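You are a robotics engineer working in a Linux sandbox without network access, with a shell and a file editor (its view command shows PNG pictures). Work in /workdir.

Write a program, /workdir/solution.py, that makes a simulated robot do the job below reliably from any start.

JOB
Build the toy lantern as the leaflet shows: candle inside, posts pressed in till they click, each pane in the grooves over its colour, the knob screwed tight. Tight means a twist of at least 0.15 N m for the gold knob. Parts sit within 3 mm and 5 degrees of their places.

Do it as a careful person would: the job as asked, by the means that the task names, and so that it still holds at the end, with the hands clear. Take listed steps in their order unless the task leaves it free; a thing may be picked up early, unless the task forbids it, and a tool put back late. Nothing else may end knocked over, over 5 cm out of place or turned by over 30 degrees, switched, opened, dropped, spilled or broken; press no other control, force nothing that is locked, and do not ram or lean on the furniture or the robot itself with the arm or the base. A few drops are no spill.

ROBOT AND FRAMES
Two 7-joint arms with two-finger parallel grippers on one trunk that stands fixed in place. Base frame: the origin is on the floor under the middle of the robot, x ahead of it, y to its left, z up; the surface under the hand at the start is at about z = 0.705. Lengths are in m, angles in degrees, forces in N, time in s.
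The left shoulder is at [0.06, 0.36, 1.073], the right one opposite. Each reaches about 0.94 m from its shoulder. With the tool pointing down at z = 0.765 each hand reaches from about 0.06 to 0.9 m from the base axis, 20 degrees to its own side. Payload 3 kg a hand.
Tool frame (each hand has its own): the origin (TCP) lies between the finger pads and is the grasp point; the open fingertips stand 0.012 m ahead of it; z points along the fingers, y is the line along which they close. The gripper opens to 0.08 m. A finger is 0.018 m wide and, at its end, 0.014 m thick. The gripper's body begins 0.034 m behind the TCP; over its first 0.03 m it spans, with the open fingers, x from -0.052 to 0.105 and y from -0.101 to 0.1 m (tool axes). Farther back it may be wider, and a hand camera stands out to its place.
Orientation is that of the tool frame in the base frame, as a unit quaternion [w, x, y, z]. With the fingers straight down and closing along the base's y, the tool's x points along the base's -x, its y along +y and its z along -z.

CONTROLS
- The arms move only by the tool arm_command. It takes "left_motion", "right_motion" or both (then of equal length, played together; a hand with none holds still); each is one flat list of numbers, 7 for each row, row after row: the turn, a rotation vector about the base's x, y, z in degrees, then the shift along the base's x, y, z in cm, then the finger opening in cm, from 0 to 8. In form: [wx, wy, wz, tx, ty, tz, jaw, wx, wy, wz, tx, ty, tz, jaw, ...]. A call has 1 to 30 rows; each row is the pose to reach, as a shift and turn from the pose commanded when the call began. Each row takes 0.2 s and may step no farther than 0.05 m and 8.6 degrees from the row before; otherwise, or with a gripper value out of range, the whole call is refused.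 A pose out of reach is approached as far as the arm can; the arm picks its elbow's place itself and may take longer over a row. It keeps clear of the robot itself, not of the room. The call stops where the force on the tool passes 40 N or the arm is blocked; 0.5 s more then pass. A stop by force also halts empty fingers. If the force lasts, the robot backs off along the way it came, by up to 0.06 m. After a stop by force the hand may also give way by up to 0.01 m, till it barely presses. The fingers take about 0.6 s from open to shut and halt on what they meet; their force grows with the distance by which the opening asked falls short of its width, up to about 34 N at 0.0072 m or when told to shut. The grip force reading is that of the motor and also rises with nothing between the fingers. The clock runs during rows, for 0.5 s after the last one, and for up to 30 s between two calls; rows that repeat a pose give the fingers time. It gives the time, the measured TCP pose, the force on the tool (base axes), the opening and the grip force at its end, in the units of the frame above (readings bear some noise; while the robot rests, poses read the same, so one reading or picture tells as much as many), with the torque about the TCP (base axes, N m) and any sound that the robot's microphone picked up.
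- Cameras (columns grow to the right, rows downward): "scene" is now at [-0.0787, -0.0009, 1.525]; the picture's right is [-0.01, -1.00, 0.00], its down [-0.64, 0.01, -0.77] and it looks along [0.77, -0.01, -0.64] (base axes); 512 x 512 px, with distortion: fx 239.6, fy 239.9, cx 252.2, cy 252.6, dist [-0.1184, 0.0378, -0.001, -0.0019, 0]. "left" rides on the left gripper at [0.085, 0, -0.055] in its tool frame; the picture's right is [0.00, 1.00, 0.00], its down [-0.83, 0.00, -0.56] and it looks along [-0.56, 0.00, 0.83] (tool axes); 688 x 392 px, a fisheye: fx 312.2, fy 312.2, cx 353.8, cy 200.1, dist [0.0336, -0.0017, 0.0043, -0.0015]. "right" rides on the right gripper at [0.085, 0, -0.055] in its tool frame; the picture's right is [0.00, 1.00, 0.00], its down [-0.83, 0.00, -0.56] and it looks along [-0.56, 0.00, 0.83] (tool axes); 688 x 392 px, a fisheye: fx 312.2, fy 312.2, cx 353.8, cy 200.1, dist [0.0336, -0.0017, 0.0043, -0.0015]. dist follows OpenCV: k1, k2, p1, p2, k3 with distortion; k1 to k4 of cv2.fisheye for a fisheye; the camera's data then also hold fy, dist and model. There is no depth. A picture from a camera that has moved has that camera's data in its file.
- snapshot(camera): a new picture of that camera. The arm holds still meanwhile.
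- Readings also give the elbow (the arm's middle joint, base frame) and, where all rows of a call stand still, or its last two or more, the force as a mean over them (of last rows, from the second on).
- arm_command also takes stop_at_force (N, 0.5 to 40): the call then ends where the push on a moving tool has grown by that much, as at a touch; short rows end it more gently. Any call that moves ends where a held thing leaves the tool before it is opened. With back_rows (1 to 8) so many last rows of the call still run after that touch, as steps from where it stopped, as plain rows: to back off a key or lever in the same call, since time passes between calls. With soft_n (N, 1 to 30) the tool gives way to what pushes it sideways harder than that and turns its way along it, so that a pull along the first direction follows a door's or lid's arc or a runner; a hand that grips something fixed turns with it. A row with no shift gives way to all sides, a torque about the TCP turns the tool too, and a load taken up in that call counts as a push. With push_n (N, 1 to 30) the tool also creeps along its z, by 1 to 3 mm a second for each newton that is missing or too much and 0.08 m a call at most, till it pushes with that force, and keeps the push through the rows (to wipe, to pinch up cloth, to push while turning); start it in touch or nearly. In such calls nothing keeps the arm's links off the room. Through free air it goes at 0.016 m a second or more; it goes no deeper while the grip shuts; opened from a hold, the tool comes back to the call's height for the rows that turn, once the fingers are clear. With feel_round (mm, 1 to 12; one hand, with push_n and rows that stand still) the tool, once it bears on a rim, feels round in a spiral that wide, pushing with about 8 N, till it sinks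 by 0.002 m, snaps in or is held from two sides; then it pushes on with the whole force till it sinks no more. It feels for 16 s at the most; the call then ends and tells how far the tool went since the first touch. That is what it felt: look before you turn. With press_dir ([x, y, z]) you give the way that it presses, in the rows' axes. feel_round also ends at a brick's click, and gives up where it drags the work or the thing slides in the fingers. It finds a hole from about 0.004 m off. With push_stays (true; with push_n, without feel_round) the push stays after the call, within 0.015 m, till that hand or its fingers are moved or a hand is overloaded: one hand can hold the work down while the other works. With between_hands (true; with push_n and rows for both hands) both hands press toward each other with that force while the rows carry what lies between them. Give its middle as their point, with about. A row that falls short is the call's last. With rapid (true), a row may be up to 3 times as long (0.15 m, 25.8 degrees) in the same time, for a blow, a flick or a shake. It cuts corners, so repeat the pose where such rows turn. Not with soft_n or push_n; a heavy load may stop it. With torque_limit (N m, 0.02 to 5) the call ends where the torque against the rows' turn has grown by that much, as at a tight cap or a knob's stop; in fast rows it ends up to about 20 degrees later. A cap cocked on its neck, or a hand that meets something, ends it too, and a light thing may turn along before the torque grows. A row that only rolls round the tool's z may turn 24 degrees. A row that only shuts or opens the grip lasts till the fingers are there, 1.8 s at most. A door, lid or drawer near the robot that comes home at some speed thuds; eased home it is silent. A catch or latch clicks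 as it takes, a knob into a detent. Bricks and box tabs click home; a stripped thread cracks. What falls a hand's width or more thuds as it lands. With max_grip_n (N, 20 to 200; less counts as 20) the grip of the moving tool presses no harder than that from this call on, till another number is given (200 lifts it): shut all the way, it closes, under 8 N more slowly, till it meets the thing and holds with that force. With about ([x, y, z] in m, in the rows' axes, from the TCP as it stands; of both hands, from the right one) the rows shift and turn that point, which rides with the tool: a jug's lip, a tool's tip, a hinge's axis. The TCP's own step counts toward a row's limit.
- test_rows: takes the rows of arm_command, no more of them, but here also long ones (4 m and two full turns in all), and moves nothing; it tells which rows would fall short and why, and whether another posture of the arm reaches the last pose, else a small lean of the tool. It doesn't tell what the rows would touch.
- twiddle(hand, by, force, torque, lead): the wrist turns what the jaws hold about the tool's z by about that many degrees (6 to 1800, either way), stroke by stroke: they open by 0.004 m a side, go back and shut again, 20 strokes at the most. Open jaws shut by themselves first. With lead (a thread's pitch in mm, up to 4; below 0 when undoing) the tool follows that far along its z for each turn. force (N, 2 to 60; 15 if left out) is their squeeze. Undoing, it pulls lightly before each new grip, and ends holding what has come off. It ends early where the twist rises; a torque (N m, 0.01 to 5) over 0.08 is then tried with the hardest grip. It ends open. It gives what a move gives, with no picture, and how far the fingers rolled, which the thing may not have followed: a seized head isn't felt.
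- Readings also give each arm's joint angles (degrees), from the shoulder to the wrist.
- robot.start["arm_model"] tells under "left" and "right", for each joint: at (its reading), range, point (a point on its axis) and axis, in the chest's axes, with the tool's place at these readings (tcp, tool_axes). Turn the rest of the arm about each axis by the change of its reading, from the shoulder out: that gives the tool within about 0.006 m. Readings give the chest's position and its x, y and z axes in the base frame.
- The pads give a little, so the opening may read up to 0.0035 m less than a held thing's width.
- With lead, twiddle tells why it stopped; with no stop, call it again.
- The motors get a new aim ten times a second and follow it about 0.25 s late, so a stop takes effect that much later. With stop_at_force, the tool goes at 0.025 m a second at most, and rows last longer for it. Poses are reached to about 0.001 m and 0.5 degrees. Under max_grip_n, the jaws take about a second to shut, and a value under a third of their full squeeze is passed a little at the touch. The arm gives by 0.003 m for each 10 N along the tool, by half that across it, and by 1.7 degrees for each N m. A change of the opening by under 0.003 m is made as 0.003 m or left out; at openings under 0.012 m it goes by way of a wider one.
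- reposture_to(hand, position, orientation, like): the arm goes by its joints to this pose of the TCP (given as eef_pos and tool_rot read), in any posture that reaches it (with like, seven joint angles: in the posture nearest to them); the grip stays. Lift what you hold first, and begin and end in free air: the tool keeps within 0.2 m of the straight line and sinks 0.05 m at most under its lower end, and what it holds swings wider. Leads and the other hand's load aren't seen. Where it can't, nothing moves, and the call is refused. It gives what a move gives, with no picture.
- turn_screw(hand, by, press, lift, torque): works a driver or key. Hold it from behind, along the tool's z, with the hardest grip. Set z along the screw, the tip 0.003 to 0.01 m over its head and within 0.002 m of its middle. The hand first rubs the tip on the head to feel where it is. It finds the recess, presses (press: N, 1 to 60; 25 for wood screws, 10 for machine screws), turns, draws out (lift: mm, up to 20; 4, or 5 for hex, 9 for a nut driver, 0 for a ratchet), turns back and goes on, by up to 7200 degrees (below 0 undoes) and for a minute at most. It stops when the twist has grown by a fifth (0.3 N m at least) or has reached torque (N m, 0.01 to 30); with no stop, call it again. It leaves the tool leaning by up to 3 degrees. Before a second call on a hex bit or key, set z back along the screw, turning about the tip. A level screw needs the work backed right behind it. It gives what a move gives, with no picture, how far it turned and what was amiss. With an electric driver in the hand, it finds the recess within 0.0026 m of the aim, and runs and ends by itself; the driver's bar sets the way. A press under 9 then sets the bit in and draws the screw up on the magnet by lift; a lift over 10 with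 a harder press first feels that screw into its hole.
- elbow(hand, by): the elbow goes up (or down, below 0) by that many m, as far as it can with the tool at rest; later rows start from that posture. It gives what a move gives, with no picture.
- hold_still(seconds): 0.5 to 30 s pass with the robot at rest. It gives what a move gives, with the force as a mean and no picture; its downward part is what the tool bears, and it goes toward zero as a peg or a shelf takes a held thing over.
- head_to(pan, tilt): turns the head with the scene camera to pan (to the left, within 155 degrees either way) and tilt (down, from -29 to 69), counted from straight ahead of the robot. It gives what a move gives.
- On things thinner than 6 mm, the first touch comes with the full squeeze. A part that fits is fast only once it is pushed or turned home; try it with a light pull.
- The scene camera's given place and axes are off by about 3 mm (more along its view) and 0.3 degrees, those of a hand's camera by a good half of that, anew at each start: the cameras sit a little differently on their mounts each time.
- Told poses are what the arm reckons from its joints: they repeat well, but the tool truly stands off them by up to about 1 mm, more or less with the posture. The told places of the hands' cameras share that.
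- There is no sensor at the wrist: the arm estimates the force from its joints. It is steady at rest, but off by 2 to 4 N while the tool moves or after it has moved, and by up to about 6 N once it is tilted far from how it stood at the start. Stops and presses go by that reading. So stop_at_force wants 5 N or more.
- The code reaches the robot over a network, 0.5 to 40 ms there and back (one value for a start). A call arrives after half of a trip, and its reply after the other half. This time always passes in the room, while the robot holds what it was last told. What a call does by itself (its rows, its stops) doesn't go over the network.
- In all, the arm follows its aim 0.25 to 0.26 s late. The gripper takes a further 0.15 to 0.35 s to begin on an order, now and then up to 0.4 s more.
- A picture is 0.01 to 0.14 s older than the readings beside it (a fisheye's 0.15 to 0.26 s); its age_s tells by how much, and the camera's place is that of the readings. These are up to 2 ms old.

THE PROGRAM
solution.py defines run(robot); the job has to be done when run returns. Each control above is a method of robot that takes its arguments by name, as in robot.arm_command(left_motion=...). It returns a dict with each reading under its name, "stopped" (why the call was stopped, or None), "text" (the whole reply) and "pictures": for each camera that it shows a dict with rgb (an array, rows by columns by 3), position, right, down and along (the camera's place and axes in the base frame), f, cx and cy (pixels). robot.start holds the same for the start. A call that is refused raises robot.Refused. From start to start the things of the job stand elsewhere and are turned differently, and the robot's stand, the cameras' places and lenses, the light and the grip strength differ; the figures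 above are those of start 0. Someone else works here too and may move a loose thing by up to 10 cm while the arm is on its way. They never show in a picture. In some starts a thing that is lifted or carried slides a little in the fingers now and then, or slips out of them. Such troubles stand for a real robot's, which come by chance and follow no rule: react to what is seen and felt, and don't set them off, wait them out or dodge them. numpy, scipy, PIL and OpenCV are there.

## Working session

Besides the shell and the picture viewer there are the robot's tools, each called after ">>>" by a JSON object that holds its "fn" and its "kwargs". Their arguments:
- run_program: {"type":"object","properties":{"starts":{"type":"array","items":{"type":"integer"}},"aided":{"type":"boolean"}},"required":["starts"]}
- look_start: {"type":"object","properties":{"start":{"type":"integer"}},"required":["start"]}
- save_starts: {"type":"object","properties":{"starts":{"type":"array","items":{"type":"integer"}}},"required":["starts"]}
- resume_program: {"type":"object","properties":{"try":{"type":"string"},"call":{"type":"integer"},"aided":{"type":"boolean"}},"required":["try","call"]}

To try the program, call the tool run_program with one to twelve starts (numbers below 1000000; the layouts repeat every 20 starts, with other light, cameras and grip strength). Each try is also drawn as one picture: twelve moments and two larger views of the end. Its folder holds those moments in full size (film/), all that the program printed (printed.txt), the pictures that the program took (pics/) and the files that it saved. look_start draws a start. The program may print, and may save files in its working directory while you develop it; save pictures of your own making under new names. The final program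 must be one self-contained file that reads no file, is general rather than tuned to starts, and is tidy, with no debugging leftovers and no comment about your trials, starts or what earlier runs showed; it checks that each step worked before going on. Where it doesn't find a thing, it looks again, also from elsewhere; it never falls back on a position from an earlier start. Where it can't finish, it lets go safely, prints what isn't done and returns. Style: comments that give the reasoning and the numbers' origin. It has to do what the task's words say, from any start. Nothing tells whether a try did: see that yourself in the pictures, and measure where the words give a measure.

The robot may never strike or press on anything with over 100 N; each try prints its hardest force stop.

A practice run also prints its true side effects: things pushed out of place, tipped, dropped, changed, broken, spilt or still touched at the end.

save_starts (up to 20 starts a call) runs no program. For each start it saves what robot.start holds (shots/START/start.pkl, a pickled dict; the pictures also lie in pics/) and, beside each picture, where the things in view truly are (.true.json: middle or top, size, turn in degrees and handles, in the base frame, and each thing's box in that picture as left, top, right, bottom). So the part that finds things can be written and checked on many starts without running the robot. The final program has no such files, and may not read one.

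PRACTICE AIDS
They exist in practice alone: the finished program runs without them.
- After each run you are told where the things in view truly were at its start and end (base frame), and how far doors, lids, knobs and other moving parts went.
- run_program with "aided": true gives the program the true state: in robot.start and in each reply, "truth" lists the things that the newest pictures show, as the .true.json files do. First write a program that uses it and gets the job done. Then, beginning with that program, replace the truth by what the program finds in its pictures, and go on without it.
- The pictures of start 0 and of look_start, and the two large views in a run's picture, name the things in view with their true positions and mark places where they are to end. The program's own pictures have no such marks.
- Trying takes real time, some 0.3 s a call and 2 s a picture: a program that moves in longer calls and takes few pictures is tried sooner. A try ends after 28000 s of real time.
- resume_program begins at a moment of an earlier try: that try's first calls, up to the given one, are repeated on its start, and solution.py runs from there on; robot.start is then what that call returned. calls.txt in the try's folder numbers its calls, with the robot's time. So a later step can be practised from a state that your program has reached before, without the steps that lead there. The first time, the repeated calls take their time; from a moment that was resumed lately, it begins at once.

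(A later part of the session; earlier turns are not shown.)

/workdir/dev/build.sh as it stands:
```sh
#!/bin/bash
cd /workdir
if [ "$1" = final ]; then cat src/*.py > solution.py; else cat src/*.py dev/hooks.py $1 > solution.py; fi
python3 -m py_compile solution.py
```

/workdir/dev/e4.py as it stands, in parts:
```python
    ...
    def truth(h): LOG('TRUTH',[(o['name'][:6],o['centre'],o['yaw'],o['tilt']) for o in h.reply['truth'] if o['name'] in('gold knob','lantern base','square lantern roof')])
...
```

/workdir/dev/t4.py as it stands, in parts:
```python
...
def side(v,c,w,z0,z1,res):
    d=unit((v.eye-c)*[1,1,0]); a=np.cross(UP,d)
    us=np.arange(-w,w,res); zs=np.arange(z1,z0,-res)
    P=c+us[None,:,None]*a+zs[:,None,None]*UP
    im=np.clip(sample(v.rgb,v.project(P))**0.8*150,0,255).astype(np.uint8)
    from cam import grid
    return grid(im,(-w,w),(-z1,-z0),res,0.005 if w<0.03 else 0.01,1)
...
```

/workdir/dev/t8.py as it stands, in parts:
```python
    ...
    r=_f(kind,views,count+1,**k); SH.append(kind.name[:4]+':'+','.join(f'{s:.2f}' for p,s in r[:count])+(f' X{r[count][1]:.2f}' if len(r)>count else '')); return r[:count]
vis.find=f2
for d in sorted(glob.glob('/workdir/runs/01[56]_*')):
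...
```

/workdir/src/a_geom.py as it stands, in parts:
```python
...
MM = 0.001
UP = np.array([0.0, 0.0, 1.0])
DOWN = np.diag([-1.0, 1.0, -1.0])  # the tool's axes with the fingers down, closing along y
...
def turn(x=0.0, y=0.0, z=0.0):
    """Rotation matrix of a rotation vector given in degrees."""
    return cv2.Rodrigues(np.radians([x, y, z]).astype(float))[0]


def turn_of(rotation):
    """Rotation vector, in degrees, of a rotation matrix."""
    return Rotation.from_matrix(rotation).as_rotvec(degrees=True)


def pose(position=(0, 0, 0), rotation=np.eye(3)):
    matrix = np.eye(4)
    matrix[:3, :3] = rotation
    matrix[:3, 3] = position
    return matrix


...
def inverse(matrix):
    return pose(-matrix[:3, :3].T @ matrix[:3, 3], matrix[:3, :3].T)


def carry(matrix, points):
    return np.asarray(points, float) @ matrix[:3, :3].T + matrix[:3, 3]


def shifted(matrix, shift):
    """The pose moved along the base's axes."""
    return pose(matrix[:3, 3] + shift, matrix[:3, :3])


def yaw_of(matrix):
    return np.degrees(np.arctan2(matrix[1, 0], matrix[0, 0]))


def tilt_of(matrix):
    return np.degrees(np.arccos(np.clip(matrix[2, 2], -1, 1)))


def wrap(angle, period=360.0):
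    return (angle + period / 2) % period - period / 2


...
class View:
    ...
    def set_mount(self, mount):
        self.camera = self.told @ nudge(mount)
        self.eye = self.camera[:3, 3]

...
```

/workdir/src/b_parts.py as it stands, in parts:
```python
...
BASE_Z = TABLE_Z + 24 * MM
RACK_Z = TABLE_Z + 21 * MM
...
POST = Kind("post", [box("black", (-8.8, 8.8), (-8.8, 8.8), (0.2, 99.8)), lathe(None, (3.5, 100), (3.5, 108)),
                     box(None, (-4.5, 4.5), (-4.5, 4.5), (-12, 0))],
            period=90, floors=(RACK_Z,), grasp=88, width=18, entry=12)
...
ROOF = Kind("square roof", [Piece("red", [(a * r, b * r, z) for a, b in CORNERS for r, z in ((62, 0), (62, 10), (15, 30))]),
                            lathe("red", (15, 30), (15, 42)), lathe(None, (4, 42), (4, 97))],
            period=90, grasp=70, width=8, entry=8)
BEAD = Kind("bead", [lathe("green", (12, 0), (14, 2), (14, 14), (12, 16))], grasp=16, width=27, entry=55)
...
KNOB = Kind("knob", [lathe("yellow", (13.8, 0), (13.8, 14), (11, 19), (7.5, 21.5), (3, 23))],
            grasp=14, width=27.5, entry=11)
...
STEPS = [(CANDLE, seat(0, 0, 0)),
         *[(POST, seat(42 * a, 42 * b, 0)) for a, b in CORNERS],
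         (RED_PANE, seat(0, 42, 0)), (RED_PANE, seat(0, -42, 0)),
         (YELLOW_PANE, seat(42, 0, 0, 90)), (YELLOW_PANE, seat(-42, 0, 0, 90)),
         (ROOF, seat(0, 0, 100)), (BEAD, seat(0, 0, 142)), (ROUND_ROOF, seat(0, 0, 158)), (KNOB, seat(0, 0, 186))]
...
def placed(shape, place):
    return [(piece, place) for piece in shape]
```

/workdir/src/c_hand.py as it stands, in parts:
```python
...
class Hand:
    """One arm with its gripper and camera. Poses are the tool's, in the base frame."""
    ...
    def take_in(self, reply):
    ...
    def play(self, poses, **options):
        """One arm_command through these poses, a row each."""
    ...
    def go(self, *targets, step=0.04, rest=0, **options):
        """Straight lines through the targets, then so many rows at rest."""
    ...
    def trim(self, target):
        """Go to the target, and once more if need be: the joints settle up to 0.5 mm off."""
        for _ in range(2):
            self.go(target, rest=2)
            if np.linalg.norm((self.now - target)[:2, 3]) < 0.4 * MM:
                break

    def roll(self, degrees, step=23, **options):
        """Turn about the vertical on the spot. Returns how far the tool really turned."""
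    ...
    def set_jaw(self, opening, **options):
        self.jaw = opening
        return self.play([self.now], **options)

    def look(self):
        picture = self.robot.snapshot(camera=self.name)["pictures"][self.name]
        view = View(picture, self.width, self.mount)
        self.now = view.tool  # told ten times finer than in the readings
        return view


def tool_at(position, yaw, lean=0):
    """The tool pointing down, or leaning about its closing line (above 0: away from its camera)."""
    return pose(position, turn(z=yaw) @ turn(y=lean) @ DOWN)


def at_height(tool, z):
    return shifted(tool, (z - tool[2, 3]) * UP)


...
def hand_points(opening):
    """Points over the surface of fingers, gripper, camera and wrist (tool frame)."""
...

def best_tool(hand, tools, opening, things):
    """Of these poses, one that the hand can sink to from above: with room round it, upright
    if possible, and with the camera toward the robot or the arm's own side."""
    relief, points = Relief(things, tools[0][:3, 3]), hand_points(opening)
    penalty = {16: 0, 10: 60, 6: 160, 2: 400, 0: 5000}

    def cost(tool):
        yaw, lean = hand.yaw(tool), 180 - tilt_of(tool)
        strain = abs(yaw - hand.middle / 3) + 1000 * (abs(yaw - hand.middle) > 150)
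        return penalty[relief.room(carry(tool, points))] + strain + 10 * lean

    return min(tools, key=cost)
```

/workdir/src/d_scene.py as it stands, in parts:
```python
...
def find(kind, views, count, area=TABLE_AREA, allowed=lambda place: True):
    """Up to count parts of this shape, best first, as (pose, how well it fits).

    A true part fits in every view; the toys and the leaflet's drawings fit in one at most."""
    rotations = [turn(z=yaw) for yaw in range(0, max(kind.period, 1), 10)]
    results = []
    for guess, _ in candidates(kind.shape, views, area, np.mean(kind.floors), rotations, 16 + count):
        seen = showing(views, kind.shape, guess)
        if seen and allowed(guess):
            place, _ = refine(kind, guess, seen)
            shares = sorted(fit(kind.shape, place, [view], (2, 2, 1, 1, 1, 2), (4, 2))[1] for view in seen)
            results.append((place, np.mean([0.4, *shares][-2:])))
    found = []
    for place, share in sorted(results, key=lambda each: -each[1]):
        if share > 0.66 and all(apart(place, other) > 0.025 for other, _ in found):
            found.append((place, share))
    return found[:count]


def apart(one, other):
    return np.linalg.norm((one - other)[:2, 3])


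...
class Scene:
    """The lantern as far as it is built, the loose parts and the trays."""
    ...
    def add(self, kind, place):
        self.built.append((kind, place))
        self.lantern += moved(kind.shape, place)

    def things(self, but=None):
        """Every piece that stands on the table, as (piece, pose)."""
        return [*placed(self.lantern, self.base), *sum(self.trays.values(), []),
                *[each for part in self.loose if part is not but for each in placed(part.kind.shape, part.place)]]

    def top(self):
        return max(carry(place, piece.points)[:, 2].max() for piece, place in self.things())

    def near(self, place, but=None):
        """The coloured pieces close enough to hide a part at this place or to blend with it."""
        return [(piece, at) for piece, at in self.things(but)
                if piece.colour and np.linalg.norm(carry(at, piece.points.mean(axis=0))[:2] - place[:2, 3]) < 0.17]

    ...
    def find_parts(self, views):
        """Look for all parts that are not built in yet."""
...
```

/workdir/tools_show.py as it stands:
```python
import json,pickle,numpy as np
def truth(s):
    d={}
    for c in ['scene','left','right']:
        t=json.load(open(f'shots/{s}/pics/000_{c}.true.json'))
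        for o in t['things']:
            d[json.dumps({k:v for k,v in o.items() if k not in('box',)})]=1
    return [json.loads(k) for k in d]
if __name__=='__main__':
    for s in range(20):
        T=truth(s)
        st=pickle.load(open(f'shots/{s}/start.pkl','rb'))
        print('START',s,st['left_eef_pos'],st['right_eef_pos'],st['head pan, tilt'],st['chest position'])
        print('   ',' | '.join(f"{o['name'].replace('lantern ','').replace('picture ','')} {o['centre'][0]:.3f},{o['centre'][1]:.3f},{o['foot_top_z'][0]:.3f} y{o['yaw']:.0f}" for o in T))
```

```bash
cd /workdir && sed -i 's/fit(kind.shape, place, \[view\], (2, 2, 1, 1, 1, 2), (4, 2))\[1\]/fit(kind.shape, place, [view], slack(kind, 4, 6), (6, 3, 2))[1]/' src/d_scene.py && sed -i 's/if share > 0.66 and/if share > FITS and/; s/^TABLE_AREA = \(.*\)$/TABLE_AREA = \1\nFITS = 0.66/' src/d_scene.py && sed -i 's/^vis.find=f2/vis.find=f2; vis.FITS=0.3/' dev/t8.py && python3 dev/t8.py | grep '^    '
```

```text
     cand:0.95 X0.37 post:0.96,0.95,0.94,0.81 X0.31 red :0.88,0.85,0.81,0.79 X0.52 squa:0.91 X0.33 bead:1.00 X0.60 roun:0.83 X0.41 knob:1.00 X0.51
     cand:0.99 X0.37 post:0.79,0.68,0.65,0.58 red :0.83,0.81,0.77,0.60 X0.43 squa:0.94 X0.34 bead:1.00 roun:0.97 X0.37 knob:0.98 X0.33
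     cand:0.98 X0.38 post:0.94,0.90,0.83,0.80 X0.46 red :0.92,0.92,0.90,0.79 X0.53 squa:0.92 X0.43 bead:0.92 X0.53 roun:1.00 knob:0.90 X0.53
     cand:0.97 X0.32 post:0.95,0.89,0.88,0.86 X0.37 red :0.85,0.81,0.78,0.78 X0.34 squa:0.86 bead:1.00 X0.53 roun:1.00 X0.49 knob:0.93 X0.70
     cand:0.98 X0.39 post:0.95,0.95,0.94,0.72 X0.46 red :0.83,0.80,0.80,0.76 X0.50 squa:0.88 X0.35 bead:1.00 X0.50 roun:1.00 X0.36 knob:0.93 X0.47
     cand:0.92 X0.35 post:0.97,0.94,0.80,0.79 red :0.93,0.85,0.83,0.80 X0.38 squa:0.92 X0.33 bead:0.98 X0.57 roun:1.00 X0.38 knob:1.00 X0.57
     cand:0.96 X0.43 post:0.96,0.93,0.92,0.92 X0.44 red :0.92,0.86,0.84,0.71 X0.47 squa:0.91 X0.39 bead:1.00 X0.54 roun:1.00 X0.40 knob:0.92 X0.57
     cand:0.95 X0.44 post:0.97,0.94,0.88,0.67 X0.45 red :0.87,0.82,0.81,0.78 X0.41 squa:0.87 bead:1.00 X0.60 roun:1.00 X0.40 knob:0.89 X0.57
     cand:1.00 X0.44 post:0.94,0.93,0.90,0.88 X0.44 red :0.92,0.91,0.88,0.83 X0.55 squa:0.93 bead:0.90 X0.61 roun:1.00 X0.43 knob:0.97 X0.54
     cand:1.00 X0.39 post:0.98,0.96,0.95,0.90 X0.40 red :0.89,0.87,0.82,0.78 X0.51 squa:0.91 X0.30 bead:1.00 X0.58 roun:1.00 X0.41 knob:1.00 X0.57
     cand:0.96 X0.40 post:0.97,0.97,0.95,0.80 X0.39 red :0.90,0.87,0.86,0.81 X0.52 squa:0.93 X0.40 bead:1.00 X0.46 roun:1.00 X0.40 knob:0.98 X0.53
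```

```bash
cd /workdir && python3 - <<'EOF'
s=open('/workdir/src/d_scene.py').read()
s=s.replace('\nFITS = 0.66','')
s=s.replace("if share > FITS and all(","if share > (0.62 if kind.period else 0.75) and all(")
s=s.replace('''    def top(self):
        return max(''','''    def top(self):
        if self.base is None:
            return RACK_Z + POST.top
        return max(''')
open('/workdir/src/d_scene.py','w').write(s)
s=open('/workdir/src/c_hand.py').read()
s=s.replace('''def best_tool(hand, tools, opening, things):
    """Of these poses, one that the hand can sink to from above: with room round it, upright
    if possible, and with the camera toward the robot or the arm's own side."""''','''def best_tool(hand, tools, opening, things, liked=None):
    """The index of the pose that the hand can best sink to from above: with room round it, upright
    if possible, and near the yaw liked (else with the camera toward the robot)."""''')
s=s.replace('''    def cost(tool):
        yaw, lean''','''    liked = hand.middle / 3 if liked is None else liked

    def cost(tool):
        yaw, lean''').replace("abs(yaw - hand.middle / 3)","abs(yaw - liked)").replace("return min(tools, key=cost)","return int(np.argmin([cost(tool) for tool in tools]))").replace('''0: 5000}

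    liked''','''0: 5000}
    liked''')
open('/workdir/src/c_hand.py','w').write(s)
EOF
cat > src/e_job.py <<'EOF'


# ---------------------------------------------------------------- the job

class GiveUp(Exception):
    """The job can't be finished; the message says why."""


SURVEY = ((0.46, 0.12), (0.66, 0.12), (0.66, 0.42), (0.46, 0.42))  # mirrored for the right hand
SURVEY_Z = 1.02  # over the leaflet, the tallest thing within reach
SETTLE = 3  # rows at rest before a picture, which is up to 0.26 s older than the readings


class Job:
    def __init__(self, robot):
        self.hands = [Hand(robot, "left"), Hand(robot, "right")]
        self.scene = Scene()

    # ------------------------------------------------------------ getting about

    def cruise(self, hand, tool):
        """The TCP's height at which the hand, turned like this, and its part clear everything."""
        points = hand_points(0.08)
        if hand.holds:
            points = np.concatenate([points, *[carry(hand.grip, piece.points) for piece in hand.holds.shape]])
        return self.scene.top() + 18 * MM - (points @ tool[2, :3]).min()

    def travel(self, hand, target, rest=SETTLE):
        """Up, across and down, with the other hand out of the way."""
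        other = self.hands[hand is self.hands[0]]
        if other.now[1, 3] * other.side < 0.38 or other.now[2, 3] < SURVEY_Z - 0.03:
            self.park(other)
        self.fly(hand, target, rest)

    def fly(self, hand, target, rest=0):
        z = max(self.cruise(hand, hand.now), self.cruise(hand, target))
        corners = [at_height(each, z) for each in (hand.now, target) if each[2, 3] < z - MM]
        hand.go(*corners, target, rest=rest)

    def park(self, hand):
        self.fly(hand, tool_at([0.46, 0.42 * hand.side, SURVEY_Z], 0, 15))

    # ------------------------------------------------------------ looking

    def survey(self, shift=(0, 0)):
        """Pictures of the whole table by every empty hand, as (hand, view)."""
        views = []
        for hand in self.hands[::-1]:
            if not hand.holds:
                hand.jaw = 0.08
                for x, y in SURVEY:
                    self.travel(hand, tool_at([x + shift[0], (y + shift[1]) * hand.side, SURVEY_Z], 0, 15), 2)
                    views.append((hand, hand.look()))
        return views

    def find_lantern(self):
        """Survey the table, from other places if need be, till the lantern is found."""
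        for shift in ((0, 0), (-0.05, -0.16), (0.06, -0.08)):
            views = self.survey(shift)
            if self.scene.find_lantern([view for _, view in views]):
                return views
        raise GiveUp("the lantern's base is not to be seen")

    def begin(self):
        """Find the base, measure on it how each camera sits, then find the parts."""
        views = self.find_lantern()
        for hand in self.hands[::-1]:
            for _ in range(3):
                close = []
                for yaw in (0, 45 * hand.side, -45 * hand.side):
                    self.travel(hand, tool_at(self.scene.base[:3, 3] + 0.14 * UP, yaw))
                    close.append(hand.look())
                base, share = calibrate(hand, close, self.scene.base)
                if share > 0.7:
                    self.scene.base = base
                    break
                hand.mount = np.zeros(6)
                views = self.find_lantern()
            else:
                raise GiveUp("the cameras could not be checked on the base")
        for hand, view in views:
            view.set_mount(hand.mount)
        self.scene.find_parts([view for _, view in views])

    def see_lantern(self, hand, view, shift):
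        """Update the lantern's pose from a picture. Tells whether it is there."""
        scene = self.scene
        held = placed(hand.holds.shape, view.tool @ hand.grip) if hand.holds else []
        guess = pose([*scene.base[:2, 3], BASE_Z], turn(z=yaw_of(scene.base)))
        base, share = fit(scene.lantern, guess, [view], (shift, shift, 1, 0.1, 0.1, shift / 2),
                          (12, 6, 3, 2) if shift > 2 else (4, 2), held)
        if share > 0.5:
            scene.base = base
        return share > 0.5

    def see_grip(self, hand, view):
        """Check how the part lies in the fingers: it may have slid along the pads or swung between them."""
        kind, others = hand.holds, self.scene.near(hand.now)
        guess = view.tool @ hand.grip
        firm, firm_share = fit(kind.shape, guess, [view], (0.4, 0.3, 0.4, 0.3, 0.3, 0.5 * (kind.period > 0)), (4, 2), others)
        slid, slid_share = fit(kind.shape, guess, [view], (4, 0.5, 5, 0.5, 6, 5 * (kind is ROOF)), (24, 12, 6, 3, 2), others)
        hand.grip = inverse(view.tool) @ (slid if slid_share > firm_share + 0.15 else firm)

    # ------------------------------------------------------------ picking

    def fetch(self, kind):
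        """Take a part of this kind into the nearer hand, and return that hand."""
        for attempt in range(5):
            parts = [part for part in self.scene.loose if part.kind is kind]
            if parts:
                part = min(parts, key=lambda each: apart(each.place, self.scene.base))
                hand = self.hands[int(part.place[1, 3] < -0.03)]
                if self.pick(hand, part):
                    return hand
            views = [view for _, view in self.survey((0.04 * (attempt % 2), -0.06 * (attempt % 3)))]
            self.scene.find_lantern(views)
            self.scene.find_parts(views)
        raise GiveUp(f"no {kind.name} could be found and picked up")

    def pick(self, hand, part):
        """Look at the part from above and from close by, take it and lift it. False if it isn't there."""
        kind = part.kind
        ways = [(yaw, lean) for yaw in range(0, 360, kind.period or 15)
                for lean in ((0,) if kind.period else (0, 15, -15, 30, -30))]

        def grasp(yaw, lean):
            return tool_at(carry(part.place, kind.grasp * UP), yaw_of(part.place) + yaw, lean)

        way = ways[best_tool(hand, [grasp(*way) for way in ways], kind.opening, self.scene.things(but=part))]
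        hand.jaw = kind.opening
        over = part.place[2, 3] + kind.top + 24 * MM  # the fingertips 12 mm over its top
        high = self.cruise(hand, grasp(*way))
        self.travel(hand, at_height(grasp(*way), high))
        views = []
        for height in (high, over)[:1 + (high > over + 0.03)]:
            if views:
                hand.go(at_height(grasp(*way), height), rest=SETTLE)
            views.append(hand.look())
            part.place, share = refine(kind, part.place, views, self.scene.near(part.place, but=part))
            if share < 0.5:
                return False
        hand.go(at_height(grasp(*way), over - 6 * MM), rest=1)
        if hand.go(grasp(*way), step=5 * MM, rest=1, stop_at_force=8)["stopped"]:
            return False
        hand.set_jaw(0)
        if abs(hand.width - kind.width) > 3 * MM:
            hand.set_jaw(kind.opening)
            return False
        # The pads centre the part between them and turn its flats their way; only the roof,
        # held by its round rod, keeps its turn.
        point, closing, yaw = carry(part.place, kind.grasp * UP), hand.now[:3, 1], hand.yaw(hand.now)
        point -= closing * (closing @ (point - hand.now[:3, 3]))
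        if kind is ROOF:
            yaw += wrap(yaw_of(part.place) - yaw, 90)
        hand.grip = inverse(hand.now) @ pose(point - kind.grasp * UP, turn(z=yaw))
        hand.holds = kind
        self.scene.loose.remove(part)
        hand.go(shifted(hand.now, 24 * MM * UP), step=8 * MM)
        return True

    # ------------------------------------------------------------ putting in

    def aim(self, hand, place):
        """Bring the part over its seat, measuring the lantern and the grip on the way.

        Returns the tool's pose with the part seated."""
        kind, scene = hand.holds, self.scene
        for _ in range(4):
            seats = [place @ pose(rotation=turn(z=yaw)) for yaw in range(0, 360, kind.period or 15)]
            tools = [scene.base @ each @ inverse(hand.grip) for each in seats]
            chosen = seats[best_tool(hand, tools, kind.opening, scene.things(), hand.middle + 110 if kind is KNOB else None)]

            def seated():
                return scene.base @ chosen @ inverse(hand.grip)

            # The square roof hides what lies under it, so it is held aside for the first look.
            high = at_height(seated(), self.cruise(hand, seated()))
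            self.travel(hand, shifted(high, 0.16 * (kind is ROOF) * high[:3, 1] * np.sign(high[1, 1]) * hand.side))
            view = hand.look()
            self.see_grip(hand, view)
            if not self.see_lantern(hand, view, 6):
                self.find_lantern()
                continue
            hover = shifted(seated(), (kind.entry + 10 * MM) * UP)
            hand.go(at_height(hover, max(hover[2, 3], hand.now[2, 3])), hover, rest=SETTLE)
            view = hand.look()
            self.see_grip(hand, view)
            if kind is ROOF or self.see_lantern(hand, view, 2):
                return seated()
        raise GiveUp("the lantern doesn't stay where it was seen")

    def enter(self, hand, seated):
        """Start the part into its hole or grooves or onto the rod, feeling for it if it is blocked."""
        kind = hand.holds
        rim = seated[2, 3] + kind.entry
        hand.trim(at_height(seated, rim + 2.5 * MM))
        hand.go(at_height(seated, rim - min(kind.entry + 3 * MM, 14 * MM)), step=2 * MM, stop_at_force=5)
        # The knob's thread takes it 3.5 mm down the rod. Under a push the pads give nearly 2 mm.
        enough = 1.8 * MM if kind is KNOB else 3 * MM
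        if rim - hand.now[2, 3] < enough:
            hand.play([hand.now] * 3, push_n=8, feel_round=3)
            return rim - hand.now[2, 3] > enough + 1.2 * MM
        return True

    def press_home(self, hand, seated):
        """Take a part that has entered the rest of the way down. Tells whether it is ready to be let go."""
        kind = hand.holds
        if kind is KNOB:
            return self.screw(hand)
        # The rod's tip would meet the gripper before the bead is home: it slides the last 8 mm itself.
        end = seated[2, 3] + (8 * MM if kind is BEAD else -3 * MM)
        if hand.now[2, 3] > end + 5 * MM and not self.clicked(hand):
            hand.go(at_height(hand.now, end), step=5 * MM, stop_at_force=8)
        if kind is POST:
            for force in (12, 20, 30, 38):
                if self.clicked(hand):
                    break
                hand.play([hand.now] * 8, push_n=force)
            return self.clicked(hand) or hand.now[2, 3] < seated[2, 3]
        if hand.now[2, 3] > end + 5 * MM:
            hand.play([hand.now] * 10, push_n=10)
        return True

    @staticmethod
    def clicked(hand):
        return "snap" in hand.reply["text"] or "click" in hand.reply["text"]

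    def screw(self, hand):
        """Run the knob down its six turns of thread in strokes of the wrist, and tighten it.

        The push keeps the light lantern from turning along."""
        axis, turned = hand.now[:3, 3].copy(), 0
        for _ in range(14):
            # The stop at the seat comes 0.25 s late, so the last turn and a half go slowly.
            upright = tilt_of(hand.now) > 178.8
            stroke = min(hand.yaw(hand.now) - hand.middle + 145, 290 if upright else 90)
            turned -= hand.roll(-stroke, 23 if upright and turned < 4.2 * 360 else 7, push_n=6, torque_limit=0.25)
            if hand.reply["stopped"] and self.tighten(hand):
                return True
            axis[2] = hand.now[2, 3]
            hand.holds = None
            hand.set_jaw(KNOB.opening)
            hand.roll(hand.middle + 145 - hand.yaw(hand.now), 23 if upright else 8)
            hand.go(tool_at(axis, hand.middle + 145))
            hand.set_jaw(0)
            hand.holds = KNOB
            hand.take_in(hand.reply)
        return False

    def tighten(self, hand):
        """Turn on in small steps till the twist has grown by 0.22 N m, then ease off.

        The reading drifts by up to 0.05 N m meanwhile, which leaves the 0.15 N m asked for; the
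        knob would slip in the fingers only at about 0.35 N m."""
        at_rest = hand.twist
        for _ in range(8):
            step = pose(hand.now[:3, 3], turn(z=-2.5) @ hand.now[:3, :3])
            hand.play([step] * 4, push_n=14)
            if hand.twist - at_rest > 0.22:
                hand.play([pose(hand.now[:3, 3], turn(z=4) @ hand.now[:3, :3])] * 6, push_n=6)
                return True
        return False

    def let_go(self, hand, place):
        """Open in two steps, so as not to flick the part, and see that it sits at its place."""
        kind, hand.holds = hand.holds, None
        hand.set_jaw(hand.width + 5 * MM)
        hand.set_jaw(kind.opening)
        view = hand.look()
        self.see_lantern(hand, view, 2)
        want = self.scene.base @ place
        found, share = fit(kind.shape, want, [view], (0.7, 0.7, 3, 0.5, 0.5, 0.5), others=self.scene.near(want))
        return share > 0.45 and abs(found[2, 3] - want[2, 3]) < 2 * MM

    def build_in(self, kind, place):
        for _ in range(4):
            try:
                hand = self.fetch(kind)
                for _ in range(4):
                    seated = self.aim(hand, place)
                    if self.enter(hand, seated):
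                        break
                else:
                    raise GiveUp(f"the {kind.name} doesn't go into its place")
                self.press_home(hand, seated)
                self.let_go(hand, place)
                self.scene.add(kind, place)
                hand.go(shifted(hand.now, 30 * MM * UP), step=10 * MM)
                return
            except Slipped:
                continue
        raise GiveUp(f"the {kind.name} keeps slipping out of the fingers")

    def build(self):
        self.begin()
        for kind, place in STEPS:
            self.build_in(kind, place)


def run(robot):
    job = Job(robot)
    try:
        job.build()
        print("The lantern is built and its knob is tight.")
    except GiveUp as reason:
        missing = ", ".join(kind.name for kind, _ in STEPS[len(job.scene.built):])
        print(f"Not finished: {reason}. Not built in: {missing}.")
    for hand in job.hands:
        job.park(hand)
EOF
cat > dev/hooks.py <<'EOF'


# ======== dev hooks
import time as _time, json as _json, sys as _sys
_log = open('log.txt', 'w')
_state = {'pic': 0, 'calls': -2, 'quiet': 0}
def LOG(*a):
    _log.write(' '.join(str(x) for x in a) + '\n'); _log.flush()
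np.set_printoptions(suppress=True, linewidth=200)
def p6(T):
    R = T[:3, :3] if T[2, 2] > -0.5 else T[:3, :3] @ DOWN
    return '[' + ' '.join(f'{x:.1f}' for x in np.r_[T[:3, 3]*1000, turn_of(R @ turn(z=-yaw_of(R)))[:2], yaw_of(R)]) + ']'
_take_in = Hand.take_in
_known = ('t:', 'left_', 'right_', 'left joints', 'right joints', 'chest', 'head pan', 'stop')
_last = {}
_TN = {'candle': 'toy candle', 'post': 'lantern post', 'red pane': 'red picture pane', 'yellow pane': 'yellow picture pane', 'square roof': 'square lantern roof', 'bead': 'green lantern bead', 'round roof': 'round lantern roof', 'knob': 'gold knob'}
def _take(self, reply):
    try:
        return _take_in(self, reply)
    finally:
        if reply is not _last.get(self.name):
            _last[self.name] = reply
            _state['calls'] += 1
            extra = [l for l in reply['text'].split('\n') if l and not l.startswith(_known)]
            tr = ''
            if self.holds and 'truth' in reply:
                c = [o for o in reply['truth'] if o['name'] == _TN[self.holds.name]]
                if c:
                    o = min(c, key=lambda o: np.linalg.norm(np.array(o['centre']) - self.now[:3, 3]))
                    tr = f"T{np.round(carry(inverse(self.now), o['centre'])*1000).astype(int).tolist()} tilt {o['tilt']}"
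            LOG(f"    c{_state['calls']} t{reply['t']:.0f}", self.name[0], p6(self.now), 'F', *reply[self.name+'_ft_force'], 'Tz', reply[self.name+'_torque'][2], 'w', round(self.width*1000, 1), (reply['stopped'] or '').split('; the comm')[0].replace('the force on the tool changed by as much as was asked','TOUCH').replace('stopped in ',''), extra or '', tr)
            if 'truth' in reply:
                with open('truth.txt', 'a') as f: f.write(_json.dumps([_state['calls'], [(o['name'], o['centre'], o['yaw'], o['tilt']) for o in reply['truth']]]) + '\n')
Hand.take_in = _take
_look = Hand.look
def _lk(self):
    v = _look(self); _state['pic'] += 1; _state['calls'] += 1; v.number = _state['pic']
    with open('views.txt', 'a') as f: f.write(_json.dumps([v.number, self.name, self.width, list(self.mount)]) + '\n')
    return v
Hand.look = _lk
_fit = fit
def fit(shape, guess, views, spread, *a, **k):
    r = _fit(shape, guess, views, spread, *a, **k)
    who = _sys._getframe(1).f_code.co_name
    if not _state['quiet'] and who not in ('calibrate', '<listcomp>', 'refine'):
        LOG('   fit', who, [getattr(v, 'number', 0) for v in views], p6(r[0]), 'd', p6(inverse(guess) @ r[0]), f'{r[1]:.2f}')
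        with open('fits.txt', 'a') as f: f.write(_json.dumps([who, [getattr(v, 'number', 0) for v in views], guess.tolist(), r[0].tolist(), r[1]]) + '\n')
    return r
_refine = refine
def refine(kind, guess, views, *a, **k):
    r = _refine(kind, guess, views, *a, **k)
    if not _state['quiet']: LOG('   refine', kind.name, [v.number for v in views], p6(r[0]), 'd', p6(inverse(guess) @ r[0]), f'{r[1]:.2f}')
    return r
def _wrap(cls, name, quiet=False, after=None):
    f = getattr(cls, name)
    def g(self, *a, **k):
        LOG('>', name, *[getattr(x, 'name', None) or getattr(getattr(x, 'kind', None), 'name', '') for x in a])
        _state['quiet'] += quiet
        try: r = f(self, *a, **k)
        finally: _state['quiet'] -= quiet
        if isinstance(r, (bool, np.bool_)) or after: LOG('<', name, r if isinstance(r, (bool, np.bool_)) else '', after(self) if after else '')
        return r
    setattr(cls, name, g)
_wrap(Scene, 'find_lantern', True, lambda s: p6(s.base) if s.base is not None else '')
_wrap(Scene, 'find_parts', True, lambda s: ' '.join(p.kind.name + p6(p.place) for p in s.loose) + f' trays {len(s.trays)}')
for _n in [n for n, v in vars(Job).items() if callable(v) and not n.startswith('_') and not isinstance(v, staticmethod) and n not in ('cruise', 'travel', 'fly', 'park', 'see_lantern', 'see_grip')]:
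    _wrap(Job, _n)
_calibrate = calibrate
def calibrate(hand, *a):
    r = _calibrate(hand, *a); LOG('   calibrated', hand.name, p6(r[0]), round(r[1], 2), np.round(hand.mount * [1e3, 1e3, 1e3, 1, 1, 1], 2)); return r
EOF
echo "" > dev/none.py; dev/build.sh dev/none.py
```

```text
(no output)
```

>>> {"fn": "run_program", "kwargs": {"starts": [40,43], "aided": true}}

```text
start 40: the program crashed; ended at 55 s after 31 calls; force stops 0; side effects: none; picture: runs/017_start40/film.png
truly, at the start (base frame, m): lantern base middle [0.659, 0.052, 0.72], turned 100.0 degrees; toy candle middle [0.543, 0.009, 0.729], turned -113.0 degrees; red picture pane middle [0.682, -0.16, 0.759], turned -90.0 degrees; yellow picture pane middle [0.622, -0.16, 0.759], turned -90.0 degrees; yellow picture pane middle [0.502, -0.16, 0.759], turned -90.0 degrees; red picture pane middle [0.562, -0.16, 0.759], turned -90.0 degrees; square lantern roof middle [0.534, -0.302, 0.758], turned -90.0 degrees; green lantern bead middle [0.579, 0.422, 0.718], turned 60.0 degrees; round lantern roof middle [0.655, -0.268, 0.724], turned 95.0 degrees; lantern post middle [0.65, 0.389, 0.774], turned -94.0 degrees; lantern post middle [0.646, 0.329, 0.774], turned -94.0 degrees; lantern post middle [0.642, 0.27, 0.774], turned -94.0 degrees; lantern post middle [0.638, 0.21, 0.774], turned -94.0 degrees; gold knob middle [0.508, 0.363, 0.721], turned 74.0 degrees; tray of lantern posts middle [0.584, 0.304, 0.715], turned -94.0 degrees; tray of lantern panes middle [0.59, -0.24, 0.716], turned -90.0 degrees
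truly, at the end (base frame, m): lantern base middle [0.659, 0.052, 0.72], turned 100.0 degrees; toy candle middle [0.543, 0.009, 0.729], turned -113.0 degrees; red picture pane middle [0.682, -0.16, 0.759], turned -90.0 degrees; yellow picture pane middle [0.622, -0.16, 0.759], turned -90.0 degrees; yellow picture pane middle [0.502, -0.16, 0.759], turned -90.0 degrees; red picture pane middle [0.562, -0.16, 0.759], turned -90.0 degrees; square lantern roof middle [0.534, -0.302, 0.758], turned -90.0 degrees; green lantern bead middle [0.579, 0.422, 0.718], turned 60.0 degrees; round lantern roof middle [0.655, -0.268, 0.724], turned 95.0 degrees; lantern post middle [0.65, 0.389, 0.774], turned -94.0 degrees; lantern post middle [0.646, 0.329, 0.774], turned -94.0 degrees; lantern post middle [0.642, 0.27, 0.774], turned -94.0 degrees; lantern post middle [0.638, 0.21, 0.774], turned -94.0 degrees; gold knob middle [0.508, 0.363, 0.721], turned 74.0 degrees; left birch drawer middle [0.581, 0.094, 0.591], slid to 0.0 (shut 0.0, open 0.304); tray of lantern panes middle [0.59, -0.24, 0.716], turned -90.0 degrees
truly, parts that move: left birch drawer slides from 0 (shut) to 304 (open) mm: 0 at the start, 0 to 0 on the way, 0 at the end
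Traceback (most recent call last):
  File "solution.py", line 1057, in run
    job.build()
    ~~~~~~~~~^^
  File "solution.py", line 1122, in g
    try: r = f(self, *a, **k)
             ~^^^^^^^^^^^^^^^
  File "solution.py", line 1051, in build
    self.build_in(kind, place)
    ~~~~~~~~~~~~~^^^^^^^^^^^^^
  File "solution.py", line 1122, in g
    try: r = f(self, *a, **k)
             ~^^^^^^^^^^^^^^^
  File "solution.py", line 1032, in build_in
    hand = self.fetch(kind)
  File "solution.py", line 1122, in g
    try: r = f(self, *a, **k)
             ~^^^^^^^^^^^^^^^
  File "solution.py", line 867, in fetch
    if self.pick(hand, part):
       ~~~~~~~~~^^^^^^^^^^^^
  File "solution.py", line 1122, in g
    try: r = f(self, *a, **k)
             ~^^^^^^^^^^^^^^^
  File "solution.py", line 887, in pick
    self.travel(hand, at_height(grasp(*way), high))
    ~~~~~~~~~~~^^^^^^^^^^^^^^^^^^^^^^^^^^^^^^^^^^^^
  File "solution.py", line 787, in travel
    self.fly(hand, target, rest)
    ~~~~~~~~^^^^^^^^^^^^^^^^^^^^
  File "solution.py", line 792, in fly
    hand.go(*corners, target, rest=rest)
    ~~~~~~~^^^^^^^^^^^^^^^^^^^^^^^^^^^^^
  File "solution.py", line 494, in go
    reply = self.play(chunk, **options)
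  File "solution.py", line 478, in play
    return self.take_in(self.robot.arm_command(**motion, **options))
           ~~~~~~~~~~~~^^^^^^^^^^^^^^^^^^^^^^^^^^^^^^^^^^^^^^^^^^^^^
  File "solution.py", line 1096, in _take
    with open('truth.txt', 'a') as f: f.write(_json.dumps([_state['calls'], [(o['name'], o['centre'], o['yaw'], o['tilt']) for o in reply['truth']]]) + '\n')
                                                                                                      ~^^^^^^^
KeyError: 'yaw'

start 43: the program crashed; ended at 9 s after 6 calls; force stops 0; side effects: none; picture: runs/017_start43/film.png
truly, at the start (base frame, m): lantern base middle [0.503, 0.067, 0.72], turned -175.0 degrees; toy candle middle [0.49, 0.554, 0.729], turned 132.0 degrees; red picture pane middle [0.532, -0.16, 0.759], turned -90.0 degrees; yellow picture pane middle [0.472, -0.16, 0.759], turned -90.0 degrees; yellow picture pane middle [0.352, -0.16, 0.759], turned -90.0 degrees; red picture pane middle [0.412, -0.16, 0.759], turned -90.0 degrees; square lantern roof middle [0.384, -0.302, 0.758], turned -90.0 degrees; green lantern bead middle [0.319, 0.538, 0.713], turned 21.0 degrees; round lantern roof middle [0.52, -0.295, 0.724], turned -90.0 degrees; lantern post middle [0.505, 0.43, 0.774], turned -90.0 degrees; lantern post middle [0.505, 0.37, 0.774], turned -90.0 degrees; lantern post middle [0.505, 0.31, 0.774], turned -90.0 degrees; lantern post middle [0.505, 0.25, 0.774], turned -90.0 degrees; gold knob middle [0.286, 0.226, 0.716], turned 52.0 degrees; blue cylinder block middle [0.658, -0.243, 0.724], turned -73.0 degrees; red cube block middle [0.68, -0.19, 0.721], turned -90.0 degrees
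truly, at the end (base frame, m): lantern base middle [0.503, 0.067, 0.72], turned -175.0 degrees; toy candle middle [0.49, 0.554, 0.729], turned 132.0 degrees; red picture pane middle [0.532, -0.16, 0.759], turned -90.0 degrees; yellow picture pane middle [0.472, -0.16, 0.759], turned -90.0 degrees; yellow picture pane middle [0.352, -0.16, 0.759], turned -90.0 degrees; red picture pane middle [0.412, -0.16, 0.759], turned -90.0 degrees; square lantern roof middle [0.384, -0.302, 0.758], turned -90.0 degrees; green lantern bead middle [0.319, 0.538, 0.713], turned 21.0 degrees; round lantern roof middle [0.52, -0.295, 0.724], turned -90.0 degrees; lantern post middle [0.505, 0.43, 0.774], turned -90.0 degrees; lantern post middle [0.505, 0.37, 0.774], turned -90.0 degrees; lantern post middle [0.505, 0.31, 0.774], turned -90.0 degrees; lantern post middle [0.505, 0.25, 0.774], turned -90.0 degrees; gold knob middle [0.286, 0.226, 0.716], turned 52.0 degrees; green hexagon block middle [0.658, -0.349, 0.724], turned -39.0 degrees; shape sorter lid middle [0.813, -0.265, 0.794], turned to -0.0 degrees (shut 0.0, open 115.0)
truly, parts that move: shape sorter lid turns from 0 (shut) to 115 (open) degrees: -0 at the start, -0 to -0 on the way, -0 at the end
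Traceback (most recent call last):
  File "solution.py", line 1057, in run
    job.build()
    ~~~~~~~~~^^
  File "solution.py", line 1122, in g
    try: r = f(self, *a, **k)
             ~^^^^^^^^^^^^^^^
  File "solution.py", line 1049, in build
    self.begin()
    ~~~~~~~~~~^^
  File "solution.py", line 1122, in g
    try: r = f(self, *a, **k)
             ~^^^^^^^^^^^^^^^
  File "solution.py", line 820, in begin
    views = self.find_lantern()
  File "solution.py", line 1122, in g
    try: r = f(self, *a, **k)
             ~^^^^^^^^^^^^^^^
  File "solution.py", line 813, in find_lantern
    views = self.survey(shift)
  File "solution.py", line 1122, in g
    try: r = f(self, *a, **k)
             ~^^^^^^^^^^^^^^^
  File "solution.py", line 806, in survey
    self.travel(hand, tool_at([x + shift[0], (y + shift[1]) * hand.side, SURVEY_Z], 0, 15), 2)
    ~~~~~~~~~~~^^^^^^^^^^^^^^^^^^^^^^^^^^^^^^^^^^^^^^^^^^^^^^^^^^^^^^^^^^^^^^^^^^^^^^^^^^^^^^^
  File "solution.py", line 787, in travel
    self.fly(hand, target, rest)
    ~~~~~~~~^^^^^^^^^^^^^^^^^^^^
  File "solution.py", line 792, in fly
    hand.go(*corners, target, rest=rest)
    ~~~~~~~^^^^^^^^^^^^^^^^^^^^^^^^^^^^^
  File "solution.py", line 494, in go
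    reply = self.play(chunk, **options)
  File "solution.py", line 478, in play
    return self.take_in(self.robot.arm_command(**motion, **options))
           ~~~~~~~~~~~~^^^^^^^^^^^^^^^^^^^^^^^^^^^^^^^^^^^^^^^^^^^^^
  File "solution.py", line 1096, in _take
    with open('truth.txt', 'a') as f: f.write(_json.dumps([_state['calls'], [(o['name'], o['centre'], o['yaw'], o['tilt']) for o in reply['truth']]]) + '\n')
                                                                                                      ~^^^^^^^
KeyError: 'yaw'
```

```bash
cd /workdir && sed -i "s/(o\['name'\], o\['centre'\], o\['yaw'\], o\['tilt'\]) for o in reply/(o['name'], o.get('centre'), o.get('yaw'), o.get('tilt')) for o in reply/" dev/hooks.py && dev/build.sh dev/none.py; grep -v '^    c' runs/017_start40/log.txt | cut -c1-700
```

```text
> build
> begin
> find_lantern
> survey 
> find_lantern 
< find_lantern True [657.5 51.9 729.7 0.0 0.0 -80.1]
   calibrated right [658.7 52.2 729.3 0.0 -0.0 -80.5] 1.0 [ 0.86  0.11  3.01 -0.08  0.01  0.01]
   calibrated left [659.7 51.4 728.8 0.0 0.0 -80.4] 1.0 [-0.46  0.91 -0.61 -0.14  0.    0.01]
> find_parts 
< find_parts  candle[543.6 8.9 705.8 0.0 0.0 0.0] post[638.0 208.7 726.1 0.0 0.0 -2.6] post[642.8 268.8 726.0 0.0 0.0 -4.9] post[647.1 328.1 726.0 0.0 0.0 -7.0] post[651.7 387.5 726.1 0.0 0.0 -9.1] red pane[559.2 -160.9 710.3 -0.0 2.2 90.0] yellow pane[502.4 -160.7 710.1 0.0 0.2 89.9] red pane[682.4 -161.2 710.0 0.0 0.0 89.6] yellow pane[623.0 -161.5 710.1 0.0 -0.3 90.2] square roof[533.2 -301.6 710.8 0.0 0.0 -0.2] bead[580.9 421.9 710.0 0.0 0.0 0.0] round roof[654.0 -267.7 710.3 0.0 0.0 0.0] knob[509.3 363.0 710.3 0.0 0.0 0.0] trays 2
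> build_in candle 
> fetch candle
> pick left candle
```

>>> {"fn": "run_program", "kwargs": {"starts": [40,43], "aided": true}}

```text
start 40: the program ran to its end; ended at 455 s after 309 calls; force stops 0; side effects: none; picture: runs/018_start40/film.png
truly, at the start (base frame, m): lantern base middle [0.659, 0.052, 0.72], turned 100.0 degrees; toy candle middle [0.543, 0.009, 0.729], turned -113.0 degrees; red picture pane middle [0.682, -0.16, 0.759], turned -90.0 degrees; yellow picture pane middle [0.622, -0.16, 0.759], turned -90.0 degrees; yellow picture pane middle [0.502, -0.16, 0.759], turned -90.0 degrees; red picture pane middle [0.562, -0.16, 0.759], turned -90.0 degrees; square lantern roof middle [0.534, -0.302, 0.758], turned -90.0 degrees; green lantern bead middle [0.579, 0.422, 0.718], turned 60.0 degrees; round lantern roof middle [0.655, -0.268, 0.724], turned 95.0 degrees; lantern post middle [0.65, 0.389, 0.774], turned -94.0 degrees; lantern post middle [0.646, 0.329, 0.774], turned -94.0 degrees; lantern post middle [0.642, 0.27, 0.774], turned -94.0 degrees; lantern post middle [0.638, 0.21, 0.774], turned -94.0 degrees; gold knob middle [0.508, 0.363, 0.721], turned 74.0 degrees; tray of lantern posts middle [0.584, 0.304, 0.715], turned -94.0 degrees; tray of lantern panes middle [0.59, -0.24, 0.716], turned -90.0 degrees
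truly, at the end (base frame, m): lantern base middle [0.661, 0.052, 0.72], turned 99.0 degrees; yellow picture pane middle [0.667, 0.011, 0.778], turned -171.0 degrees; red picture pane middle [0.619, 0.045, 0.778], turned -81.0 degrees; square lantern roof middle [0.662, 0.052, 0.878], turned -81.0 degrees; green lantern bead middle [0.662, 0.052, 0.879], turned 128.0 degrees; round lantern roof middle [0.661, 0.053, 0.901], turned 90.0 degrees; lantern post middle [0.709, 0.017, 0.777], turned 9.0 degrees; lantern post middle [0.626, 0.004, 0.777], turned 9.0 degrees; lantern post middle [0.613, 0.087, 0.777], turned 9.0 degrees; gold knob middle [0.662, 0.052, 0.932], turned -31.0 degrees; tray of lantern posts middle [0.584, 0.304, 0.715], turned -94.0 degrees; tray of lantern panes middle [0.592, -0.24, 0.716], turned -90.0 degrees; glockenspiel mallet middle [0.712, -0.52, 0.713], turned -90.0 degrees
truly, parts that move: left birch drawer slides from 0 (shut) to 304 (open) mm: 0 at the start, 0 to 0 on the way, 0 at the end; middle birch drawer slides from 0 (shut) to 304 (open) mm: 0 at the start, 0 to 0 on the way, 0 at the end; top grey drawer slides from 0 (shut) to 296 (open) mm: 0 at the start, 0 to 0 on the way, 0 at the end
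The lantern is built and its knob is tight.

start 43: the program crashed; ended at 426 s after 287 calls; force stops 0; side effects: none; picture: runs/018_start43/film.png
truly, at the start (base frame, m): lantern base middle [0.503, 0.067, 0.72], turned -175.0 degrees; toy candle middle [0.49, 0.554, 0.729], turned 132.0 degrees; red picture pane middle [0.532, -0.16, 0.759], turned -90.0 degrees; yellow picture pane middle [0.472, -0.16, 0.759], turned -90.0 degrees; yellow picture pane middle [0.352, -0.16, 0.759], turned -90.0 degrees; red picture pane middle [0.412, -0.16, 0.759], turned -90.0 degrees; square lantern roof middle [0.384, -0.302, 0.758], turned -90.0 degrees; green lantern bead middle [0.319, 0.538, 0.713], turned 21.0 degrees; round lantern roof middle [0.52, -0.295, 0.724], turned -90.0 degrees; lantern post middle [0.505, 0.43, 0.774], turned -90.0 degrees; lantern post middle [0.505, 0.37, 0.774], turned -90.0 degrees; lantern post middle [0.505, 0.31, 0.774], turned -90.0 degrees; lantern post middle [0.505, 0.25, 0.774], turned -90.0 degrees; gold knob middle [0.286, 0.226, 0.716], turned 52.0 degrees; blue cylinder block middle [0.658, -0.243, 0.724], turned -73.0 degrees; red cube block middle [0.68, -0.19, 0.721], turned -90.0 degrees
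truly, at the end (base frame, m): lantern base middle [0.504, 0.066, 0.72], turned -175.0 degrees; red picture pane middle [0.5, 0.108, 0.778], turned -175.0 degrees; yellow picture pane middle [0.462, 0.063, 0.778], turned -85.0 degrees; red picture pane middle [0.507, 0.025, 0.778], turned -175.0 degrees; square lantern roof middle [0.503, 0.067, 0.878], turned -85.0 degrees; green lantern bead middle [0.503, 0.067, 0.879], turned 41.0 degrees; round lantern roof middle [0.504, 0.067, 0.901], turned -136.0 degrees; lantern post middle [0.458, 0.105, 0.777], turned -85.0 degrees; lantern post middle [0.549, 0.028, 0.777], turned 5.0 degrees; lantern post middle [0.465, 0.021, 0.777], turned 5.0 degrees; gold knob middle [0.286, 0.226, 0.716], turned 52.0 degrees; tray of lantern posts middle [0.446, 0.34, 0.715], turned -90.0 degrees; glockenspiel mallet middle [0.562, -0.52, 0.713], turned -90.0 degrees; green hexagon block middle [0.658, -0.349, 0.724], turned -39.0 degrees; tray of lantern panes middle [0.444, -0.24, 0.716], turned -91.0 degrees; toy glockenspiel middle [0.65, -0.52, 0.718], turned -90.0 degrees
truly, parts that move: shape sorter lid turns from 0 (shut) to 115 (open) degrees: -0 at the start, -0 to -0 on the way, -0 at the end; left birch drawer slides from 0 (shut) to 304 (open) mm: 0 at the start, 0 to 0 on the way, 0 at the end; top grey drawer slides from 0 (shut) to 296 (open) mm: 0 at the start, 0 to 0 on the way, 0 at the end; middle birch drawer slides from 0 (shut) to 304 (open) mm: 0 at the start, 0 to 0 on the way, 0 at the end
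Traceback (most recent call last):
  File "solution.py", line 1057, in run
    job.build()
    ~~~~~~~~~^^
  File "solution.py", line 1122, in g
    try: r = f(self, *a, **k)
             ~^^^^^^^^^^^^^^^
  File "solution.py", line 1051, in build
    self.build_in(kind, place)
    ~~~~~~~~~~~~~^^^^^^^^^^^^^
  File "solution.py", line 1122, in g
    try: r = f(self, *a, **k)
             ~^^^^^^^^^^^^^^^
  File "solution.py", line 1032, in build_in
    hand = self.fetch(kind)
  File "solution.py", line 1122, in g
    try: r = f(self, *a, **k)
             ~^^^^^^^^^^^^^^^
  File "solution.py", line 867, in fetch
    if self.pick(hand, part):
       ~~~~~~~~~^^^^^^^^^^^^
  File "solution.py", line 1122, in g
    try: r = f(self, *a, **k)
             ~^^^^^^^^^^^^^^^
  File "solution.py", line 897, in pick
    if hand.go(grasp(*way), step=5 * MM, rest=1, stop_at_force=8)["stopped"]:
       ~~~~~~~^^^^^^^^^^^^^^^^^^^^^^^^^^^^^^^^^^^^^^^^^^^^^^^^^^^
  File "solution.py", line 494, in go
    reply = self.play(chunk, **options)
  File "solution.py", line 478, in play
    return self.take_in(self.robot.arm_command(**motion, **options))
                        ~~~~~~~~~~~~~~~~~~~~~~^^^^^^^^^^^^^^^^^^^^^
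Refused: row 1 steps farther than a row can; nothing moved
```

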